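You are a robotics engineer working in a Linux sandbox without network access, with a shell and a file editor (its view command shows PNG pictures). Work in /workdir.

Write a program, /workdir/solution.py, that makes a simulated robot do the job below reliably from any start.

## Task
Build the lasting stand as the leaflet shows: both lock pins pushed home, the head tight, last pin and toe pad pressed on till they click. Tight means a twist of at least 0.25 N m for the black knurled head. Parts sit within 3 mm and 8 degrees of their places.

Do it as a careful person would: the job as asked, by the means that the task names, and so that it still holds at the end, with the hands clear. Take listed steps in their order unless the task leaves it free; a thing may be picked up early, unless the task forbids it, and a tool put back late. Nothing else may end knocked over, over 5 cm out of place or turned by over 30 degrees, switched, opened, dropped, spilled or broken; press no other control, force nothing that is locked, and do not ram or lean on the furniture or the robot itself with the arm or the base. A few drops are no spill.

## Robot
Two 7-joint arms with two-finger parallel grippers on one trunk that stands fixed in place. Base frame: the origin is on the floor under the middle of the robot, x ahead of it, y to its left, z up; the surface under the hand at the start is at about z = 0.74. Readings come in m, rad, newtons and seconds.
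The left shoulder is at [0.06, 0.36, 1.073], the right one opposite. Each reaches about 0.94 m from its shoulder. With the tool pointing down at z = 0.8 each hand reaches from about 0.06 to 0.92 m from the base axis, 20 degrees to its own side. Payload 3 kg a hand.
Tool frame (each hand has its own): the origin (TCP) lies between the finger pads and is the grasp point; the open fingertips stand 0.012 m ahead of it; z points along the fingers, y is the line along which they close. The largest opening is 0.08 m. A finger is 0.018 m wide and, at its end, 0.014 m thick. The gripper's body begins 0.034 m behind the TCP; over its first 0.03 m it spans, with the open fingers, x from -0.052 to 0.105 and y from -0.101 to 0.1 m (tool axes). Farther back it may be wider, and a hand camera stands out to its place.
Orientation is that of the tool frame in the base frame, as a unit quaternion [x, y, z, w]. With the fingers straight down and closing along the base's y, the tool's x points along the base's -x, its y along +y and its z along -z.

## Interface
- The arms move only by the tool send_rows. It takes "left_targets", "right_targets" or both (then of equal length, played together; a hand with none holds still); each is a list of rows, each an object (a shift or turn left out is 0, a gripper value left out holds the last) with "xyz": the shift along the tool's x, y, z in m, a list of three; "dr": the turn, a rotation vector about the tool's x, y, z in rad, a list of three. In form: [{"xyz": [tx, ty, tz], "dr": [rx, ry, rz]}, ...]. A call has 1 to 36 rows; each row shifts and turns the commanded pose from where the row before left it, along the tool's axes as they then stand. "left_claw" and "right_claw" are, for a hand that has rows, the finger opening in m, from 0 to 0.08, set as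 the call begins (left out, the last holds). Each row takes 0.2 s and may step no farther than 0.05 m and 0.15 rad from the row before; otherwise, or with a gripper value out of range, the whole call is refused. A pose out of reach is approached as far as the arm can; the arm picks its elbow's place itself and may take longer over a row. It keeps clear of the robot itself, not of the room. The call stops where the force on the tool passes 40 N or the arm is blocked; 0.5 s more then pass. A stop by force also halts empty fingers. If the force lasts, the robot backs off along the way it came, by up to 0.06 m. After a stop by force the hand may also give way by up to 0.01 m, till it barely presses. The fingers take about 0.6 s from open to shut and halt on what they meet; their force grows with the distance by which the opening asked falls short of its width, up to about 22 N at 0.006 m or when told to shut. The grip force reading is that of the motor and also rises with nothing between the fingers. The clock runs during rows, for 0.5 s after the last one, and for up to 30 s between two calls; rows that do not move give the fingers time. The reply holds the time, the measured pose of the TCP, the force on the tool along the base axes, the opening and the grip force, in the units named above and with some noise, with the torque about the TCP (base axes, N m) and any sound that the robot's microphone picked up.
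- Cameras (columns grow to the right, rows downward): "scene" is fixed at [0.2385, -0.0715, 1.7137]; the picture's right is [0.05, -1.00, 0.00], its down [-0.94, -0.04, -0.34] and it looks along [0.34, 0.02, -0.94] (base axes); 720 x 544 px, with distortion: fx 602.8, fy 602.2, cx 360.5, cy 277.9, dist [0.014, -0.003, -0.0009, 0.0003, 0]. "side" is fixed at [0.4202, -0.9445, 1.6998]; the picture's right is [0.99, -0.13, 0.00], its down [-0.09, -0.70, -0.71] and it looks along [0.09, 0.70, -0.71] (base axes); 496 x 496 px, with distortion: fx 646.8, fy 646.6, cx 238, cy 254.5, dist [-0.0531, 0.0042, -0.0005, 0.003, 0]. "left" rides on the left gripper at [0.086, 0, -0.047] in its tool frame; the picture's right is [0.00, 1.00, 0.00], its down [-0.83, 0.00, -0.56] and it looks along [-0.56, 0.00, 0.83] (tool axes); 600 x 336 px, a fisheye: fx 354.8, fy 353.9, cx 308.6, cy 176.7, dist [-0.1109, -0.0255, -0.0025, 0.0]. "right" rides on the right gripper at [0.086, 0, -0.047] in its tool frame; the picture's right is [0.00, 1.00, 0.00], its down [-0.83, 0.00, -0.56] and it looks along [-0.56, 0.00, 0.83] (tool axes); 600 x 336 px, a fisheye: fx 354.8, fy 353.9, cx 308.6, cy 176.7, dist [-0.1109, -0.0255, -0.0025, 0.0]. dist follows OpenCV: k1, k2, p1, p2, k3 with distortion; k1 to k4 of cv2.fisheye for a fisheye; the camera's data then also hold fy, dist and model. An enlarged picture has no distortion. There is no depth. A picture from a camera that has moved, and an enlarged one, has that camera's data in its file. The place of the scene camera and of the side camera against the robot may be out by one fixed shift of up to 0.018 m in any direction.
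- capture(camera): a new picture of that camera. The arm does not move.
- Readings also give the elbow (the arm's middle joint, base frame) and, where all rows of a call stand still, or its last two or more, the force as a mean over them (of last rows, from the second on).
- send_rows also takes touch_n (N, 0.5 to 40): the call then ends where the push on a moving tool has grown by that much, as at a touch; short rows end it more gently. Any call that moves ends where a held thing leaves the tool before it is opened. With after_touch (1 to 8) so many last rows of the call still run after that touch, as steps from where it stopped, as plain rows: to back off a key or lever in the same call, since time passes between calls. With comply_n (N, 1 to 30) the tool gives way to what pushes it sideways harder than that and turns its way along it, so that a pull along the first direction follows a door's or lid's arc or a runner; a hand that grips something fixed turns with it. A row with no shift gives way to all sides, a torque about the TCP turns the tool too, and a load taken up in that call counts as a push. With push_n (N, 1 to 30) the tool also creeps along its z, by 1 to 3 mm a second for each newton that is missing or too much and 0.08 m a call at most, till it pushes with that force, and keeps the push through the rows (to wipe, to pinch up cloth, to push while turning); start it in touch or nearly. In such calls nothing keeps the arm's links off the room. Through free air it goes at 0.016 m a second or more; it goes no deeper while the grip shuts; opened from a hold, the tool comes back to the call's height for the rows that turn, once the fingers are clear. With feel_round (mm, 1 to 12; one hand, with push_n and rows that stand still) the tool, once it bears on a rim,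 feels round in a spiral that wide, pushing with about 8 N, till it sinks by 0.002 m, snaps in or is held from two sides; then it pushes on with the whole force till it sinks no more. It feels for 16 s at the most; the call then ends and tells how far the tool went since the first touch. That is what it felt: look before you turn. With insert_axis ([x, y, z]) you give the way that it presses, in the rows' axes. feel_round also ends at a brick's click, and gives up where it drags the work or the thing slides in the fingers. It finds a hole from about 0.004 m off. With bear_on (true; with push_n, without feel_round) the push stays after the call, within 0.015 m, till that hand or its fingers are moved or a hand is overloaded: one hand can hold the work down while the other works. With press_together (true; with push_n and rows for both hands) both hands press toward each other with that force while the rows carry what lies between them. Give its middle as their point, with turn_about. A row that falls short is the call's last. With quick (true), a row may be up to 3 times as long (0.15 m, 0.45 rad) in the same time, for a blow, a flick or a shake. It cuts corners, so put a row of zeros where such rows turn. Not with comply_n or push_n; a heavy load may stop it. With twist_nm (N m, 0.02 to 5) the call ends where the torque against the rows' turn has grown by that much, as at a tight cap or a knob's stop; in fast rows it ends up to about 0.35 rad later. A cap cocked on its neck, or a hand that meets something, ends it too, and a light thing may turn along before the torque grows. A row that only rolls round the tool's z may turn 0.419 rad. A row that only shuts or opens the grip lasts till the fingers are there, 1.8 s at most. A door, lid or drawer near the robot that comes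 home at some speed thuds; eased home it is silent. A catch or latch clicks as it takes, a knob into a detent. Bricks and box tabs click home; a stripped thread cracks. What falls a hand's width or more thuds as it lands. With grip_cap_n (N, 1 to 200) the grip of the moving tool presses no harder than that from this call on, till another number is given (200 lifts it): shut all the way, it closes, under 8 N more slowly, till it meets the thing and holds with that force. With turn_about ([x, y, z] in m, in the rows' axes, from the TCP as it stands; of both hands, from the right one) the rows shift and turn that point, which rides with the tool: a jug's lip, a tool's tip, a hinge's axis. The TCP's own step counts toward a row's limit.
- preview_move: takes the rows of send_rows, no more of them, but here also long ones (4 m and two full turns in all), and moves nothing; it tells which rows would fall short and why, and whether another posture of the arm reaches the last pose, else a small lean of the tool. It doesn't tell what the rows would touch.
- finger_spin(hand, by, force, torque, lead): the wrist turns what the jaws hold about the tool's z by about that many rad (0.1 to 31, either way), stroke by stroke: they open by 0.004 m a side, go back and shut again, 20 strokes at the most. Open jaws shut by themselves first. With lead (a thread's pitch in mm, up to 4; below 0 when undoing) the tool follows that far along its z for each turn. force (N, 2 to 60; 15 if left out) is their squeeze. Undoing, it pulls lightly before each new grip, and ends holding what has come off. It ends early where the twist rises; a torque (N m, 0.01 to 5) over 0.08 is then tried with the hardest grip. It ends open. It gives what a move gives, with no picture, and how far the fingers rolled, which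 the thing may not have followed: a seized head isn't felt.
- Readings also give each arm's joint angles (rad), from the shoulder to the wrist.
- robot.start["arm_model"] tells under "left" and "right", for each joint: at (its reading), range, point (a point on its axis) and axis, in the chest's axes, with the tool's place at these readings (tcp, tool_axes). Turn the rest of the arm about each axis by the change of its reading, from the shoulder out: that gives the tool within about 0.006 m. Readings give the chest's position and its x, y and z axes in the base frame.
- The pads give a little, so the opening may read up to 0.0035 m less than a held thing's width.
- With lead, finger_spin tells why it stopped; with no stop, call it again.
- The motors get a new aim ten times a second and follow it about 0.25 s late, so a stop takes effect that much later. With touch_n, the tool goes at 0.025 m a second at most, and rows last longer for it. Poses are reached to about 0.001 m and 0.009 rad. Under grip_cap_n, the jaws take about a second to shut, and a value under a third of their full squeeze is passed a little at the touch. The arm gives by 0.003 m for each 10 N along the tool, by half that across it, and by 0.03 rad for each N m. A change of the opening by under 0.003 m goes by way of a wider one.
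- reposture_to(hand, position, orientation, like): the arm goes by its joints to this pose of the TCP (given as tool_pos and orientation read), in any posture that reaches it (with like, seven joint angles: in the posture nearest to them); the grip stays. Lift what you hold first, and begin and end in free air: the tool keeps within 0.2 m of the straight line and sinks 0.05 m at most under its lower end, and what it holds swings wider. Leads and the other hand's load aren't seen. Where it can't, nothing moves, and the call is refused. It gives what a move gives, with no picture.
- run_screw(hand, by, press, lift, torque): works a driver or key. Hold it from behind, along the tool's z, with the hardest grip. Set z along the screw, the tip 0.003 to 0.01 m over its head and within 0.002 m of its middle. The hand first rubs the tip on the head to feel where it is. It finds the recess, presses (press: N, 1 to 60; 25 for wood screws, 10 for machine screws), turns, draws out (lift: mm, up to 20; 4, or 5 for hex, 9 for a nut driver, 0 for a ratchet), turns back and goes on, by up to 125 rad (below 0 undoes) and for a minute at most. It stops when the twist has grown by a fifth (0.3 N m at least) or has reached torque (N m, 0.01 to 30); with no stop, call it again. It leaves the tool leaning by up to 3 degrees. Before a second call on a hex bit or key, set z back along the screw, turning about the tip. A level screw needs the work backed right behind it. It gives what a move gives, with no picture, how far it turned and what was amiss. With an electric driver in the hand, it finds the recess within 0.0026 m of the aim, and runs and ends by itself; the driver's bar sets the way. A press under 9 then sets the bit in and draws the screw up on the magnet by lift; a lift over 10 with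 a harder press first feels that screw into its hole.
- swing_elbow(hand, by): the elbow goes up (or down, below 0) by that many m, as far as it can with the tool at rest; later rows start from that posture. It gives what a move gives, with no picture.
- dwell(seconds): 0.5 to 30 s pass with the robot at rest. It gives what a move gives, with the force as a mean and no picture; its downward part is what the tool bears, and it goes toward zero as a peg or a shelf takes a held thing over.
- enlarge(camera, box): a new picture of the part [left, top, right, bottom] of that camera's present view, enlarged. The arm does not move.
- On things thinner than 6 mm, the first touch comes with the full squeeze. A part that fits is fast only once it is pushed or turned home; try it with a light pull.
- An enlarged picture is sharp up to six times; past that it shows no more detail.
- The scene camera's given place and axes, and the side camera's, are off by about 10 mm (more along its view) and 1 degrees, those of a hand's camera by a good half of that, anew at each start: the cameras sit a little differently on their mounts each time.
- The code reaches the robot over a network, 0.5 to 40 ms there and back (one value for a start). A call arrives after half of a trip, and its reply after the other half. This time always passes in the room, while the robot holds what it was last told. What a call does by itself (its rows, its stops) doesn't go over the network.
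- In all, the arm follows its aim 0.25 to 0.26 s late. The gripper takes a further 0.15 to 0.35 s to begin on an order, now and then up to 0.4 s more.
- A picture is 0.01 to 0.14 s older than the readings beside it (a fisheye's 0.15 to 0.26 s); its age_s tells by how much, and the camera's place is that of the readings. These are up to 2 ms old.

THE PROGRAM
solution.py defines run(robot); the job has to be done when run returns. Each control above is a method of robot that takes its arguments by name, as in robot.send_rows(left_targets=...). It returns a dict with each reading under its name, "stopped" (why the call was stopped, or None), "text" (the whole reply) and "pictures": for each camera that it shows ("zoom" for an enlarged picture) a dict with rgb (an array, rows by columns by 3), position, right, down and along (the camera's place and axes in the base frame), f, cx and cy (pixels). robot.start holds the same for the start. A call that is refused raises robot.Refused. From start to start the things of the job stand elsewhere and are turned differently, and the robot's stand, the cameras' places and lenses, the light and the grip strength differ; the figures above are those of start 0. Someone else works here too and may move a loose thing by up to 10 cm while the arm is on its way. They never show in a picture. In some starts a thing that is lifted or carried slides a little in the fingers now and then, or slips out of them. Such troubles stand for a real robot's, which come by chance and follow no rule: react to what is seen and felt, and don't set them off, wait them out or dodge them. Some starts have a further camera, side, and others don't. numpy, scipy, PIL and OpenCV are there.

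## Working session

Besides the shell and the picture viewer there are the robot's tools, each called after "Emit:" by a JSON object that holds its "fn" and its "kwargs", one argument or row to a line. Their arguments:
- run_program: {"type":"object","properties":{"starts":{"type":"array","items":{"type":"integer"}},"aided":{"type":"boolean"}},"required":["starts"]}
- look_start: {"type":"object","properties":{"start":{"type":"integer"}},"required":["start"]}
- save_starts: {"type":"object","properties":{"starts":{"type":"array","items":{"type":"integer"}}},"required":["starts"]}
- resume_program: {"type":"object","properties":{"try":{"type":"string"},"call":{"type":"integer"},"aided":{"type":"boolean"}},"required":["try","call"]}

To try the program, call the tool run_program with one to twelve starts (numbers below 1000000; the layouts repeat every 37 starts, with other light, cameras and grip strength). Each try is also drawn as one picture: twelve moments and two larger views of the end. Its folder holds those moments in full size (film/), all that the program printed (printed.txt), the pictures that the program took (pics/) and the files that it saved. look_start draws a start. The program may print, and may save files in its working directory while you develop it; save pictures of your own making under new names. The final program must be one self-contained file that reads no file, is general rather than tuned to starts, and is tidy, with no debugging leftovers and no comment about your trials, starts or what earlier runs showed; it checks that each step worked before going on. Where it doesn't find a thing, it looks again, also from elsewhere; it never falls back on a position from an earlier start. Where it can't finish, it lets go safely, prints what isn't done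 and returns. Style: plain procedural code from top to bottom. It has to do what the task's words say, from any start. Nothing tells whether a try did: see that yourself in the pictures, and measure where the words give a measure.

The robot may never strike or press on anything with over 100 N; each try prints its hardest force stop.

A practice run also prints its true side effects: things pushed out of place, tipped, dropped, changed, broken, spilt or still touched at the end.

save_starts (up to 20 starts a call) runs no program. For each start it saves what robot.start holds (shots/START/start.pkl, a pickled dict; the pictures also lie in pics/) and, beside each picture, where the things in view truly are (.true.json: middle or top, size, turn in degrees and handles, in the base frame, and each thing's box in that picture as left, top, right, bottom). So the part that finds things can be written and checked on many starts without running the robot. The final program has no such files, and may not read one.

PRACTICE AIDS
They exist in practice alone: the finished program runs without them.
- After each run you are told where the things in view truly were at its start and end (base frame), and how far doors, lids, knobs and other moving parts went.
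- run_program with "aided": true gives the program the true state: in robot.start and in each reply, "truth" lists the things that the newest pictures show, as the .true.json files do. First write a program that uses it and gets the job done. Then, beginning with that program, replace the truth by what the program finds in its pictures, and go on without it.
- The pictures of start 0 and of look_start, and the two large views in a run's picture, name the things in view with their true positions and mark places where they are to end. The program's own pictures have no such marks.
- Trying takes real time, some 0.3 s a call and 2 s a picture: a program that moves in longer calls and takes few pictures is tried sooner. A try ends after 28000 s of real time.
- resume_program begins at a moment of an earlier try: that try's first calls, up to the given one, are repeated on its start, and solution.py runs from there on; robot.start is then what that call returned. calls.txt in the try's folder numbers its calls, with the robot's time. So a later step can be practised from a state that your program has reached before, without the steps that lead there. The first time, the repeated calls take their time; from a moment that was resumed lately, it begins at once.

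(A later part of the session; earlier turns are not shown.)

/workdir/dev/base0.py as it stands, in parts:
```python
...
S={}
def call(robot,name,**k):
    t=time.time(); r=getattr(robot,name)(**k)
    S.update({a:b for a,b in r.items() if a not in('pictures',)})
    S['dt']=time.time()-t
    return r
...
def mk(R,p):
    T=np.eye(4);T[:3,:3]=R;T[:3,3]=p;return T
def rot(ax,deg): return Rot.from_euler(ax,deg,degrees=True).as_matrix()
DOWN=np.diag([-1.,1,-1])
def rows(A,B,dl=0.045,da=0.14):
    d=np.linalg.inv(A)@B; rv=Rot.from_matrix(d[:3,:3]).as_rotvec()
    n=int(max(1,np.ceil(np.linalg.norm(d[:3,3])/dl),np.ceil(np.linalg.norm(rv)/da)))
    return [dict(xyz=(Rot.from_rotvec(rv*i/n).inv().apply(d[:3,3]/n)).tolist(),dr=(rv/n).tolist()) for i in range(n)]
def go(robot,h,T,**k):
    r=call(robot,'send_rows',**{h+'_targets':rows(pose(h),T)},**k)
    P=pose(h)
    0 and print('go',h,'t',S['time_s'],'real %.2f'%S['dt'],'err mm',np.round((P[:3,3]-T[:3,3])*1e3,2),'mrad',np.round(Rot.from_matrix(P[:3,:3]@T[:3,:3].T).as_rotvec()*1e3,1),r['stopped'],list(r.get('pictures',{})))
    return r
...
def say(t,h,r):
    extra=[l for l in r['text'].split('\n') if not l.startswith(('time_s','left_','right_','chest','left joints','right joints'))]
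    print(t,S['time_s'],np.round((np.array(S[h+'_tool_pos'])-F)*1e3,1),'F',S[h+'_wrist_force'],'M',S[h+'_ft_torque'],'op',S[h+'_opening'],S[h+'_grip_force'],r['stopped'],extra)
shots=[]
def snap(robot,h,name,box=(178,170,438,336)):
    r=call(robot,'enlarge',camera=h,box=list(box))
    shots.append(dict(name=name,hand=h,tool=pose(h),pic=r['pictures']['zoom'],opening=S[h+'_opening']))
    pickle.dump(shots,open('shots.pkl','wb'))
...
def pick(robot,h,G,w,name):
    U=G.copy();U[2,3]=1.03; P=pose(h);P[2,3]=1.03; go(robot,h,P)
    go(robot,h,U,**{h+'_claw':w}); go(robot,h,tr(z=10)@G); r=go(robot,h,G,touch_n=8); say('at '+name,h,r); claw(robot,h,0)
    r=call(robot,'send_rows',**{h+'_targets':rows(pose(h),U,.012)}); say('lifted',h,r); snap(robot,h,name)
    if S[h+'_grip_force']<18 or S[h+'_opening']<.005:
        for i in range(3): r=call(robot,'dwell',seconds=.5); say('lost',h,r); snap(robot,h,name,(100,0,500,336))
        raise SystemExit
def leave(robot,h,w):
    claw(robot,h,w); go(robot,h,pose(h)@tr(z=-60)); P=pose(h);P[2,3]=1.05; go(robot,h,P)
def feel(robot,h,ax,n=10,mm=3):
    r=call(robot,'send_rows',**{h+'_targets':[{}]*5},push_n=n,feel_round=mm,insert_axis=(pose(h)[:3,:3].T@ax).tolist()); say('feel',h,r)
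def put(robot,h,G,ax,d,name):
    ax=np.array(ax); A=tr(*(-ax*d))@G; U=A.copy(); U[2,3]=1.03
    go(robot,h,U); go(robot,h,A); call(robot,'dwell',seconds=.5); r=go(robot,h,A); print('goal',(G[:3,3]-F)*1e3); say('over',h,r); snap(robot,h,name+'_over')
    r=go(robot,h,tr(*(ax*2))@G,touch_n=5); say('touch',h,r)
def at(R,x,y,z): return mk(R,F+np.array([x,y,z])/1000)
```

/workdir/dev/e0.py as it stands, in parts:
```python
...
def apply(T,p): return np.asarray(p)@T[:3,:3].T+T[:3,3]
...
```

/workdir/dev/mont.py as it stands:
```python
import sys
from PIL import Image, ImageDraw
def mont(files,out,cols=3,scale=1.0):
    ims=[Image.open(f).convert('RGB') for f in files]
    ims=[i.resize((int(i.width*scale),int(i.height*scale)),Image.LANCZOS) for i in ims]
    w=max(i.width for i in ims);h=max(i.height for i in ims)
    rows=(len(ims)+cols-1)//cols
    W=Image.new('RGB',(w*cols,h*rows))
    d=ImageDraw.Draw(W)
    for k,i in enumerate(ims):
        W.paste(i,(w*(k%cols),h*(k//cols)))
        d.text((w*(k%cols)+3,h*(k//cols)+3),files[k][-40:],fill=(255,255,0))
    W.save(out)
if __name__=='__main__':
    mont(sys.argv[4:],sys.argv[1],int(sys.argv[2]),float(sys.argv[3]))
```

Emit:
{"fn": "run_program", "kwargs": {
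  "starts": [74,1,38,3],
  "aided": true
}}

```text
start 74: the program ran to its end; ended at 31 s after 21 calls; force stops 0; side effects: none; picture: runs/009_start74/film.png
truly, at the start (base frame, m): steel column middle [0.467, 0.146, 0.823], turned 48.0 degrees; red lock pin middle [0.525, -0.22, 0.765], turned -90.0 degrees; yellow tack holder middle [0.601, 0.175, 0.765], turned 82.0 degrees; brass height ring middle [0.472, 0.282, 0.76], turned -149.0 degrees; blue toe arm middle [0.474, -0.007, 0.775], turned -74.0 degrees; square toe post middle [0.69, -0.23, 0.801], turned -90.0 degrees; white lock pin middle [0.52, -0.29, 0.765], turned -90.0 degrees; black knurled head middle [0.628, -0.218, 0.77], turned -131.0 degrees; steel last pin middle [0.69, -0.33, 0.792], turned -90.0 degrees; rubber toe pad middle [0.55, -0.376, 0.763], turned 124.0 degrees; green cast foot middle [0.625, -0.029, 0.785], turned -90.0 degrees; stand kit board middle [0.605, -0.03, 0.759], turned -90.0 degrees; black heel top piece middle [0.708, -0.457, 0.759], turned 0.0 degrees; stand leaflet middle [0.938, 0.101, 0.873], turned -79.0 degrees
truly, at the end (base frame, m): steel column middle [0.466, 0.145, 0.823], turned 48.0 degrees; red lock pin middle [0.525, -0.22, 0.765], turned -90.0 degrees; yellow tack holder middle [0.601, 0.175, 0.765], turned 82.0 degrees; brass height ring middle [0.472, 0.282, 0.76], turned -149.0 degrees; blue toe arm middle [0.474, -0.007, 0.775], turned -74.0 degrees; square toe post middle [0.69, -0.23, 0.801], turned -90.0 degrees; white lock pin middle [0.52, -0.29, 0.765], turned -90.0 degrees; black knurled head middle [0.628, -0.218, 0.77], turned -131.0 degrees; steel last pin middle [0.69, -0.33, 0.792], turned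 -90.0 degrees; rubber toe pad middle [0.55, -0.376, 0.763], turned 124.0 degrees; green cast foot middle [0.625, -0.029, 0.785], turned -90.0 degrees; stand kit board middle [0.605, -0.03, 0.759], turned -90.0 degrees; black heel top piece middle [0.708, -0.457, 0.759], turned 0.0 degrees
at column 5.4 [-158.8  131.8  113. ] F [-1.2, 0.1, -0.4] M [0.01, 0.02, 0.01] op 0.04 0.0 None []
claw 6.8 [-158.3  131.5  113.1] F [-0.1, 0.3, 0.2] M [0.03, -0.03, -0.05] op 0.0179 37.1 None []
lifted 10.1 [-159.4  130.8  275.1] F [-1.2, -0.4, -5.1] M [0.03, 0.0, -0.04] op 0.0179 37.1 None []
carry 12.2 [-1.000e-01  3.000e-01  2.764e+02] F [0.1, -0.5, -4.8] M [0.02, 0.01, -0.03] op 0.0179 37.0 None []
carry 14.7 [-159.3  128.7  275.5] F [0.1, -0.2, -5.0] M [0.0, -0.02, 0.02] op 0.0179 37.2 None []
carry 17.2 [  0.7   1.  277. ] F [-0.1, 1.0, -5.4] M [0.02, 0.02, 0.0] op 0.0179 37.0 None []
carry 19.7 [-160.8  129.2  275.1] F [0.1, -0.3, -5.2] M [0.04, -0.02, 0.03] op 0.0179 37.2 None []
carry 22.2 [2.000e-01 1.900e+00 2.763e+02] F [-1.1, -0.6, -4.7] M [-0.02, 0.04, 0.01] op 0.0179 36.6 None []
carry 24.7 [-158.1  129.1  273.5] F [0.6, 0.1, -5.5] M [-0.01, 0.04, 0.0] op 0.0179 37.3 None []
down 28.1 [-159.3  130.4  113. ] F [0.1, 0.6, -5.6] M [0.01, 0.02, 0.01] op 0.0179 37.6 stopped in row 1 (left hand): the force on the tool changed by as much as was asked; the commanded pose now lies on the row's line, as far along as the tool got ["stopped in row 1 (left hand): the force on the tool changed by as much as was asked; the commanded pose now lies on the row's line, as far along as the tool got"]
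0.11299999999999999
claw 29.2 [-159.3  130.4  113.1] F [-0.5, 0.0, -0.1] M [0.0, 0.03, 0.02] op 0.0399 0.0 None []

start 1: the program ran to its end; ended at 28 s after 21 calls; force stops 0; side effects: none; picture: runs/009_start1/film.png
truly, at the start (base frame, m): steel column middle [0.543, 0.239, 0.823], turned -29.0 degrees; red lock pin middle [0.525, -0.12, 0.765], turned -90.0 degrees; yellow tack holder middle [0.576, 0.35, 0.765], turned -47.0 degrees; brass height ring middle [0.717, 0.424, 0.76], turned 155.0 degrees; blue toe arm middle [0.504, 0.089, 0.775], turned 74.0 degrees; square toe post middle [0.69, -0.13, 0.801], turned -90.0 degrees; white lock pin middle [0.52, -0.19, 0.765], turned -90.0 degrees; black knurled head middle [0.778, -0.078, 0.756], turned -66.0 degrees; steel last pin middle [0.69, -0.23, 0.792], turned -90.0 degrees; rubber toe pad middle [0.489, -0.248, 0.763], turned -71.0 degrees; black heel top piece middle [0.707, -0.357, 0.759], turned 0.0 degrees; stand kit board middle [0.605, 0.07, 0.759], turned -90.0 degrees; green cast foot middle [0.625, 0.071, 0.785], turned -90.0 degrees; orange heel lift middle [0.703, -0.438, 0.758], turned 0.0 degrees; left-foot cork filler middle [0.813, -0.357, 0.757], turned 0.0 degrees
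truly, at the end (base frame, m): steel column middle [0.54, 0.24, 0.823], turned -29.0 degrees; red lock pin middle [0.525, -0.12, 0.765], turned -90.0 degrees; yellow tack holder middle [0.576, 0.35, 0.765], turned -47.0 degrees; brass height ring middle [0.717, 0.424, 0.76], turned 155.0 degrees; blue toe arm middle [0.504, 0.089, 0.775], turned 75.0 degrees; square toe post middle [0.69, -0.13, 0.801], turned -90.0 degrees; white lock pin middle [0.52, -0.19, 0.765], turned -90.0 degrees; black knurled head middle [0.778, -0.078, 0.756], turned -66.0 degrees; steel last pin middle [0.69, -0.23, 0.792], turned -90.0 degrees; rubber toe pad middle [0.489, -0.248, 0.763], turned -71.0 degrees; green cast foot middle [0.625, 0.071, 0.785], turned -90.0 degrees; stand kit board middle [0.605, 0.07, 0.759], turned -90.0 degrees; black heel top piece middle [0.707, -0.357, 0.759], turned 0.0 degrees; stand leaflet middle [0.878, 0.208, 0.873], turned -90.0 degrees; orange heel lift middle [0.703, -0.438, 0.758], turned 0.0 degrees; left-foot cork filler middle [0.813, -0.357, 0.757], turned 0.0 degrees
at column 4.9 [-81.  122.8 112.4] F [0.4, -0.8, 0.1] M [0.02, -0.01, 0.0] op 0.0398 0.1 None []
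claw 6.2 [-80.8 122.9 112.2] F [0.4, 0.1, -0.4] M [0.03, 0.01, 0.01] op 0.0178 32.5 None []
lifted 9.6 [-82.7 125.3 275.9] F [-0.4, 0.0, -5.1] M [0.0, 0.01, -0.01] op 0.0178 32.8 None []
carry 10.9 [-1.000e-01 -1.800e+00  2.712e+02] F [-0.2, -0.1, -5.3] M [-0.03, -0.04, -0.02] op 0.0178 33.2 None []
carry 13.0 [-81.8 124.9 277.7] F [0.7, -0.1, -4.4] M [-0.03, -0.01, -0.02] op 0.0178 33.1 None []
carry 15.2 [ -0.5   3.2 278.3] F [-1.1, -0.2, -5.6] M [0.0, 0.01, 0.01] op 0.0178 33.0 None []
carry 17.2 [-82.  122.7 274.2] F [-1.1, -0.8, -5.5] M [0.03, 0.0, -0.01] op 0.0178 33.4 None []
carry 19.4 [ -3.   6. 277.] F [0.1, 1.3, -5.4] M [0.01, 0.01, -0.01] op 0.0178 32.7 None []
carry 21.5 [-80.6 119.3 277.2] F [-0.5, 1.7, -5.7] M [0.0, 0.0, 0.04] op 0.0178 32.8 None []
down 25.1 [-82.9 124.2 112.4] F [0.3, 0.1, -6.4] M [-0.02, 0.01, 0.0] op 0.0178 33.1 stopped in row 1 (left hand): the force on the tool changed by as much as was asked; the commanded pose now lies on the row's line, as far along as the tool got ["stopped in row 1 (left hand): the force on the tool changed by as much as was asked; the commanded pose now lies on the row's line, as far along as the tool got"]
0.11299999999999999
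claw 26.2 [-82.4 124.1 112.5] F [-0.6, 1.1, -0.2] M [0.01, 0.03, 0.04] op 0.0398 0.0 None []

start 38: the program ran to its end; ended at 27 s after 21 calls; force stops 0; side effects: none; picture: runs/009_start38/film.png
truly, at the start (base frame, m): steel column middle [0.543, 0.239, 0.823], turned -29.0 degrees; red lock pin middle [0.525, -0.12, 0.765], turned -90.0 degrees; yellow tack holder middle [0.576, 0.35, 0.765], turned -47.0 degrees; brass height ring middle [0.717, 0.424, 0.76], turned 155.0 degrees; blue toe arm middle [0.504, 0.089, 0.775], turned 74.0 degrees; square toe post middle [0.69, -0.13, 0.801], turned -90.0 degrees; white lock pin middle [0.52, -0.19, 0.765], turned -90.0 degrees; black knurled head middle [0.778, -0.078, 0.756], turned -66.0 degrees; steel last pin middle [0.69, -0.23, 0.792], turned -90.0 degrees; rubber toe pad middle [0.489, -0.248, 0.763], turned -71.0 degrees; black heel top piece middle [0.707, -0.357, 0.759], turned 0.0 degrees; green cast foot middle [0.625, 0.071, 0.785], turned -90.0 degrees; left-foot cork filler middle [0.813, -0.357, 0.757], turned 0.0 degrees; orange heel lift middle [0.703, -0.438, 0.758], turned 0.0 degrees; stand kit board middle [0.605, 0.07, 0.759], turned -90.0 degrees; cream heel lift middle [0.783, -0.438, 0.758], turned 0.0 degrees
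truly, at the end (base frame, m): steel column middle [0.544, 0.24, 0.823], turned -29.0 degrees; red lock pin middle [0.525, -0.12, 0.765], turned -90.0 degrees; yellow tack holder middle [0.576, 0.35, 0.765], turned -47.0 degrees; brass height ring middle [0.717, 0.424, 0.76], turned 155.0 degrees; blue toe arm middle [0.504, 0.089, 0.775], turned 74.0 degrees; square toe post middle [0.69, -0.13, 0.801], turned -90.0 degrees; white lock pin middle [0.52, -0.19, 0.765], turned -90.0 degrees; black knurled head middle [0.778, -0.078, 0.756], turned -66.0 degrees; steel last pin middle [0.69, -0.23, 0.792], turned -90.0 degrees; rubber toe pad middle [0.489, -0.248, 0.763], turned -71.0 degrees; green cast foot middle [0.625, 0.071, 0.785], turned -90.0 degrees; black heel top piece middle [0.707, -0.357, 0.759], turned 0.0 degrees; stand kit board middle [0.605, 0.07, 0.759], turned -90.0 degrees; left-foot cork filler middle [0.813, -0.357, 0.757], turned 0.0 degrees; orange heel lift middle [0.703, -0.438, 0.758], turned 0.0 degrees; stand leaflet middle [0.878, 0.208, 0.873], turned -90.0 degrees
at column 4.9 [-81.2 124.3 113.3] F [-0.4, 0.5, 0.0] M [0.02, 0.02, 0.0] op 0.04 0.0 None []
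claw 6.0 [-81.  124.2 113.4] F [0.3, -1.1, 0.8] M [-0.04, 0.03, -0.01] op 0.0182 44.1 None []
lifted 9.3 [-80.5 122.2 273.6] F [0.3, -0.2, -5.4] M [0.03, -0.02, -0.01] op 0.0182 43.9 None []
carry 11.4 [ -5.    3.4 276.6] F [-0.9, -0.2, -4.7] M [0.0, 0.04, 0.01] op 0.0182 44.3 None []
carry 13.4 [-76.4 119.7 276.1] F [-0.4, -1.2, -5.9] M [-0.03, 0.02, 0.01] op 0.0182 44.1 None []
carry 15.5 [-2.000e-01  1.600e+00  2.719e+02] F [0.2, -0.1, -6.0] M [0.04, 0.0, 0.02] op 0.0182 43.7 None []
carry 17.6 [-78.  119.9 274.1] F [-0.5, 0.0, -5.0] M [-0.02, -0.05, -0.01] op 0.0182 44.2 None []
carry 19.0 [-1.40e+00 -2.00e-01  2.75e+02] F [-0.9, 0.0, -4.7] M [0.04, -0.02, 0.0] op 0.0182 44.0 None []
carry 20.3 [-86.3 123.4 273.1] F [0.8, -0.3, -4.9] M [0.03, 0.0, 0.0] op 0.0182 43.7 None []
down 23.8 [-81.  124.8 113.5] F [0.2, -0.5, -5.2] M [-0.02, 0.03, -0.01] op 0.0182 43.9 stopped in row 1 (left hand): the force on the tool changed by as much as was asked; the commanded pose now lies on the row's line, as far along as the tool got ["stopped in row 1 (left hand): the force on the tool changed by as much as was asked; the commanded pose now lies on the row's line, as far along as the tool got"]
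0.11299999999999999
claw 24.9 [-80.9 124.8 113.7] F [0.0, -0.2, -0.1] M [0.01, 0.03, 0.0] op 0.0396 0.0 None []

start 3: the program ran to its end; ended at 13 s after 11 calls; force stops 0; side effects: none; picture: runs/009_start3/film.png
truly, at the start (base frame, m): steel column middle [0.652, 0.122, 0.823], turned -78.0 degrees; red lock pin middle [0.475, -0.22, 0.765], turned -90.0 degrees; yellow tack holder middle [0.425, 0.206, 0.765], turned 50.0 degrees; brass height ring middle [0.554, 0.305, 0.76], turned 119.0 degrees; blue toe arm middle [0.374, -0.002, 0.761], turned 94.0 degrees; square toe post middle [0.64, -0.23, 0.801], turned -90.0 degrees; white lock pin middle [0.47, -0.29, 0.765], turned -90.0 degrees; black knurled head middle [0.684, -0.221, 0.77], turned 168.0 degrees; steel last pin middle [0.64, -0.33, 0.792], turned -90.0 degrees; rubber toe pad middle [0.572, -0.284, 0.763], turned -147.0 degrees; green cast foot middle [0.575, -0.029, 0.785], turned -90.0 degrees; stand kit board middle [0.555, -0.03, 0.759], turned -90.0 degrees; stand leaflet middle [0.849, 0.088, 0.873], turned -84.0 degrees; black heel top piece middle [0.658, -0.457, 0.759], turned 0.0 degrees; orange heel lift middle [0.653, -0.538, 0.758], turned 0.0 degrees; left-foot cork filler middle [0.764, -0.456, 0.757], turned 0.0 degrees
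truly, at the end (base frame, m): steel column middle [0.751, 0.108, 0.757], turned -159.0 degrees; red lock pin middle [0.475, -0.22, 0.765], turned -90.0 degrees; yellow tack holder middle [0.425, 0.206, 0.765], turned 50.0 degrees; brass height ring middle [0.554, 0.305, 0.76], turned 119.0 degrees; blue toe arm middle [0.374, -0.002, 0.761], turned 94.0 degrees; square toe post middle [0.64, -0.23, 0.801], turned -90.0 degrees; white lock pin middle [0.47, -0.29, 0.765], turned -90.0 degrees; black knurled head middle [0.684, -0.221, 0.77], turned 168.0 degrees; steel last pin middle [0.64, -0.33, 0.792], turned -90.0 degrees; rubber toe pad middle [0.572, -0.284, 0.763], turned -147.0 degrees; green cast foot middle [0.575, -0.029, 0.785], turned -90.0 degrees; stand leaflet middle [0.876, 0.086, 0.873], turned -83.0 degrees; stand kit board middle [0.555, -0.03, 0.759], turned -90.0 degrees; black heel top piece middle [0.658, -0.457, 0.759], turned 0.0 degrees; orange heel lift middle [0.653, -0.538, 0.758], turned 0.0 degrees; left-foot cork filler middle [0.764, -0.456, 0.757], turned 0.0 degrees
at column 4.7 [ 77.1 107.  113. ] F [-0.4, -0.3, -0.3] M [-0.01, -0.01, 0.01] op 0.0399 0.0 None []
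claw 5.8 [ 77.1 107.2 112.8] F [0.4, 0.3, 0.0] M [-0.01, 0.0, -0.01] op 0.0178 40.2 None []
lifted 9.1 [ 77.8 107.6 277.3] F [0.5, -0.2, -6.5] M [0.0, 0.03, 0.0] op 0.0178 40.2 None []
carry 10.2 [ -0.3   0.9 275.5] F [0.9, 0.9, -6.0] M [-0.06, 0.03, 0.01] op 0.0178 40.3 None []
carry 11.4 [ 76.2 107.4 281. ] F [1.0, -0.3, 0.8] M [-0.02, 0.03, -0.01] op 0.0099 0.0 None ['heard: thud']
after 13.0 [ 76.  107.7 278.5] F [0.4, 0.9, -0.1] M [0.03, 0.0, 0.01] op 0.0 30.9 None []
```

```bash
cd /workdir; python3 - <<'E'
s=open('dev/base0.py').read()
old=s[s.index('def rows('):s.index('def go(')]
new='''def rows(A,B,dl=0.03,da=0.095):
    d=np.linalg.inv(A)@B; rv=Rot.from_matrix(d[:3,:3]).as_rotvec()
    n=int(max(1,np.ceil(np.linalg.norm(d[:3,3])/dl),np.ceil(np.linalg.norm(rv)/da)))+1
    s=(1-np.cos(np.linspace(0,np.pi,n+1)))/2
    return [dict(xyz=(Rot.from_rotvec(rv*a).inv().apply(d[:3,3]*(b-a))).tolist(),dr=(rv*(b-a)).tolist()) for a,b in zip(s,s[1:])]
'''
s=s.replace(old,new).replace("r['stopped'],extra)","[e[:110] for e in extra])").replace("S={}","S={}\nnp.set_printoptions(suppress=True)")
open('dev/base0.py','w').write(s)
E
cat dev/base0.py > solution.py; cat >> solution.py <<'E'
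def run(robot):
    S.update(robot.start); D=[0,0,-1]
    h='left'
    pick(robot,h,mk(rot('z',-42.4)@DOWN,[.4671,.1462,.754+.113]),.04,'column')
    put(robot,h,at(DOWN,0,0,22+113),D,45,'column'); feel(robot,h,D); leave(robot,h,.04)
    go(robot,h,mk(DOWN,[.5,.35,1.05]))
    h='right'; R=rot('y',-28)@DOWN
    pick(robot,h,mk(R,[.52-.016,-.22,.765+.005]),.04,'red')
    put(robot,h,at(R,-23-16,0,46+5),[1,0,0],38,'red'); feel(robot,h,[1,0,0],5); snap(robot,h,'red_in'); leave(robot,h,.04)
    go(robot,h,mk(DOWN,[.5,-.35,1.05]))
    h='left'
    G=mk(rot('z',171.9),[.606,.2114,.754])@mk(rot('z',90)@DOWN,[0,.029,.014])
    pick(robot,h,G,.045,'holder')
    go(robot,h,at(DOWN,0,100,280))
    put(robot,h,at(rot('z',89.9)@DOWN,0,29,102+14),D,63,'holder'); feel(robot,h,D,5); leave(robot,h,.045)
    go(robot,h,at(rot('z',-60)@DOWN,0,100,280))
    pick(robot,h,mk(DOWN,[.472,.2822,.754+.014]),.06,'ring')
    put(robot,h,at(DOWN,0,0,112+14+4),D,50,'ring'); leave(robot,h,.05)
    G=mk(rot('z',16.3),[.453,.0634,.754])@mk(rot('z',-90)@DOWN,[0,-.075,.015])
    pick(robot,h,G,.045,'arm')
    put(robot,h,at(rot('z',-90)@DOWN,0,-75,124+15),D,41,'arm'); feel(robot,h,D,5); leave(robot,h,.045)
    go(robot,h,mk(DOWN,[.5,.35,1.05]))
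    call(robot,'capture',camera='scene')
E
cat > dev/last.sh <<'E'
cd /workdir; d=$(ls -d runs/* | tail -1); echo $d; tail -1 $d/calls.txt; head -${1:-0} $d/printed.txt | cut -c1-330; python3 dev/mont.py /tmp/m.png 5 0.6 $(ls $d/pics/*.png | grep -v 000_)
E
```

```text
(no output)
```

Emit:
{"fn": "run_program", "kwargs": {
  "starts": [74],
  "aided": true
}}

```text
start 74: the program ran to its end; ended at 93 s after 50 calls; force stops 1, the hardest at 47 N; side effects: none; picture: runs/010_start74/film.png
truly, at the start (base frame, m): steel column middle [0.467, 0.146, 0.823], turned 48.0 degrees; red lock pin middle [0.525, -0.22, 0.765], turned -90.0 degrees; yellow tack holder middle [0.601, 0.175, 0.765], turned 82.0 degrees; brass height ring middle [0.472, 0.282, 0.76], turned -149.0 degrees; blue toe arm middle [0.474, -0.007, 0.775], turned -74.0 degrees; square toe post middle [0.69, -0.23, 0.801], turned -90.0 degrees; white lock pin middle [0.52, -0.29, 0.765], turned -90.0 degrees; black knurled head middle [0.628, -0.218, 0.77], turned -131.0 degrees; steel last pin middle [0.69, -0.33, 0.792], turned -90.0 degrees; rubber toe pad middle [0.55, -0.376, 0.763], turned 124.0 degrees; green cast foot middle [0.625, -0.029, 0.785], turned -90.0 degrees; stand kit board middle [0.605, -0.03, 0.759], turned -90.0 degrees; black heel top piece middle [0.708, -0.457, 0.759], turned 0.0 degrees; stand leaflet middle [0.938, 0.101, 0.873], turned -79.0 degrees
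truly, at the end (base frame, m): steel column middle [0.626, 0.015, 0.845], turned 90.0 degrees; red lock pin middle [0.606, 0.015, 0.8], turned -91.0 degrees; yellow tack holder middle [0.601, 0.175, 0.765], turned 82.0 degrees; brass height ring middle [0.472, 0.282, 0.76], turned -149.0 degrees; blue toe arm middle [0.474, -0.007, 0.775], turned -74.0 degrees; square toe post middle [0.69, -0.23, 0.801], turned -90.0 degrees; white lock pin middle [0.52, -0.29, 0.765], turned -90.0 degrees; black knurled head middle [0.628, -0.218, 0.77], turned -131.0 degrees; steel last pin middle [0.69, -0.33, 0.792], turned -90.0 degrees; rubber toe pad middle [0.55, -0.376, 0.763], turned 124.0 degrees; green cast foot middle [0.625, -0.029, 0.785], turned -90.0 degrees; stand kit board middle [0.605, -0.03, 0.759], turned -90.0 degrees; black heel top piece middle [0.708, -0.457, 0.759], turned 0.0 degrees; stand leaflet middle [0.938, 0.101, 0.873], turned -79.0 degrees; orange heel lift middle [0.703, -0.538, 0.758], turned 0.0 degrees; left-foot cork filler middle [0.814, -0.456, 0.757], turned 0.0 degrees
M [0.0, 0.0, 0.0] op 0.0181 36.6 []
lifted 11.0 [-158.1  130.7  276.1] F [-0.2, -0.4, -4.4] M [0.0, 0.03, -0.03] op 0.0181 36.4 []
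goal [  0.   0. 135.]
over 16.8 [  0.3   0.1 179.5] F [-0.2, 0.5, -4.9] M [0.0, 0.0, 0.0] op 0.0181 36.9 []
touch 19.2 [ -0.1  -0.2 134.7] F [0.5, 0.5, -4.1] M [0.02, 0.04, 0.0] op 0.0181 36.7 []
feel 26.9 [  2.2   1.  135.2] F [-1.4, -1.1, -0.8] M [-0.03, -0.1, -0.07] op 0.0181 36.8 ['the left tool went since the first touch: [0.0023, 0.001, 0.0003]', 'stopped in row 5 (left hand): it sank and bears again, or is held from two sides; the commanded pose is now th']
claw 28.3 [  2.3   1.2 135.4] F [-0.7, 0.7, 0.1] M [0.0, 0.02, 0.0] op 0.04 0.1 []
at red 40.9 [-120.7 -235.6   16.4] F [0.3, 0.0, -0.2] M [0.0, 0.02, 0.01] op 0.0402 0.0 []
claw 41.8 [-120.9 -235.7   16.1] F [-0.1, -0.4, 0.7] M [0.0, -0.04, 0.0] op 0.0213 37.0 []
lifted 46.9 [-120.2 -236.9  276. ] F [0.5, 0.2, 0.3] M [-0.01, 0.02, 0.02] op 0.0213 37.2 []
goal [-39.   0.  51.]
over 53.8 [-77.1   0.1  51.1] F [1.5, -0.5, -0.2] M [0.01, -0.01, 0.02] op 0.0213 36.7 []
touch 56.2 [-38.9  -0.2  51.4] F [0.2, 0.4, 0.0] M [-0.02, -0.03, 0.01] op 0.0213 37.0 ['stopped in row 3 (right hand): the force on the tool changed by as much as was asked; the commanded pose now l']
feel 66.7 [-38.7   0.2  51.8] F [-1.7, 0.5, -0.6] M [-0.02, 0.03, 0.0] op 0.0213 37.1 ['the right tool went since the first touch: [0.0002, 0.0004, 0.0005]', 'stopped in row 5 (right hand): it sank and bears again, or is held from two sides; the commanded pose is now t']
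claw 67.8 [-38.7   0.3  51.9] F [-1.5, 0.1, 0.3] M [0.02, -0.01, 0.0] op 0.0402 0.0 []
at holder 83.3 [-21.2 168.7  35.6] F [-4.7, 1.7, 5.7] M [0.05, -0.14, 0.07] op 0.0444 0.0 ['stops so far: 1, the hardest at 47 N', 'stopped in row 1 (left hand): the force on the tool passed its limit at 47 N (the readings are from after the ']
claw 84.5 [-21.3 167.8  35.1] F [1.0, -0.2, -0.3] M [0.03, -0.04, -0.04] op 0.0 20.6 ['stops so far: 1, the hardest at 47 N']
lifted 89.4 [-23.  168.  275.9] F [-0.8, 1.0, 0.4] M [-0.02, 0.0, -0.02] op 0.0 20.8 ['stops so far: 1, the hardest at 47 N']
lost 90.4 [-23.  167.9 275.7] F [0.0, 0.0, -0.7] M [0.0, 0.01, -0.01] op 0.0 20.2 ['stops so far: 1, the hardest at 47 N']
lost 91.5 [-23.  167.9 275.7] F [-0.5, 1.0, 0.1] M [-0.01, -0.02, -0.01] op 0.0 21.0 ['stops so far: 1, the hardest at 47 N']
lost 92.5 [-23.  167.9 275.7] F [0.8, 0.2, 1.1] M [-0.01, 0.01, 0.02] op 0.0 20.6 ['stops so far: 1, the hardest at 47 N']
```

```bash
bash /workdir/dev/last.sh 18
```

```text
runs/010_start74
50 92.5 s enlarge
at column 6.3 [-157.6  130.9  112.5] F [0.0, 0.0, 0.3] M [-0.05, 0.02, -0.02] op 0.04 0.0 []
claw 7.5 [-157.7  131.   112.5] F [0.0, -1.1, -0.3] M [0.0, 0.0, 0.0] op 0.0181 36.6 []
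lifted 11.0 [-158.1  130.7  276.1] F [-0.2, -0.4, -4.4] M [0.0, 0.03, -0.03] op 0.0181 36.4 []
goal [  0.   0. 135.]
over 16.8 [  0.3   0.1 179.5] F [-0.2, 0.5, -4.9] M [0.0, 0.0, 0.0] op 0.0181 36.9 []
touch 19.2 [ -0.1  -0.2 134.7] F [0.5, 0.5, -4.1] M [0.02, 0.04, 0.0] op 0.0181 36.7 []
feel 26.9 [  2.2   1.  135.2] F [-1.4, -1.1, -0.8] M [-0.03, -0.1, -0.07] op 0.0181 36.8 ['the left tool went since the first touch: [0.0023, 0.001, 0.0003]', 'stopped in row 5 (left hand): it sank and bears again, or is held from two sides; the commanded pose is now th']
claw 28.3 [  2.3   1.2 135.4] F [-0.7, 0.7, 0.1] M [0.0, 0.02, 0.0] op 0.04 0.1 []
at red 40.9 [-120.7 -235.6   16.4] F [0.3, 0.0, -0.2] M [0.0, 0.02, 0.01] op 0.0402 0.0 []
claw 41.8 [-120.9 -235.7   16.1] F [-0.1, -0.4, 0.7] M [0.0, -0.04, 0.0] op 0.0213 37.0 []
lifted 46.9 [-120.2 -236.9  276. ] F [0.5, 0.2, 0.3] M [-0.01, 0.02, 0.02] op 0.0213 37.2 []
goal [-39.   0.  51.]
over 53.8 [-77.1   0.1  51.1] F [1.5, -0.5, -0.2] M [0.01, -0.01, 0.02] op 0.0213 36.7 []
touch 56.2 [-38.9  -0.2  51.4] F [0.2, 0.4, 0.0] M [-0.02, -0.03, 0.01] op 0.0213 37.0 ['stopped in row 3 (right hand): the force on the tool changed by as much as was asked; the commanded pose now l']
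feel 66.7 [-38.7   0.2  51.8] F [-1.7, 0.5, -0.6] M [-0.02, 0.03, 0.0] op 0.0213 37.1 ['the right tool went since the first touch: [0.0002, 0.0004, 0.0005]', 'stopped in row 5 (right hand): it sank and bears again, or is held from two sides; the commanded pose is now t']
claw 67.8 [-38.7   0.3  51.9] F [-1.5, 0.1, 0.3] M [0.02, -0.01, 0.0] op 0.0402 0.0 []
at holder 83.3 [-21.2 168.7  35.6] F [-4.7, 1.7, 5.7] M [0.05, -0.14, 0.07] op 0.0444 0.0 ['stops so far: 1, the hardest at 47 N', 'stopped in row 1 (left hand): the force on the tool passed its limit at 47 N (the readings are from after the ']
claw 84.5 [-21.3 167.8  35.1] F [1.0, -0.2, -0.3] M [0.03, -0.04, -0.04] op 0.0 20.6 ['stops so far: 1, the hardest at 47 N']
```

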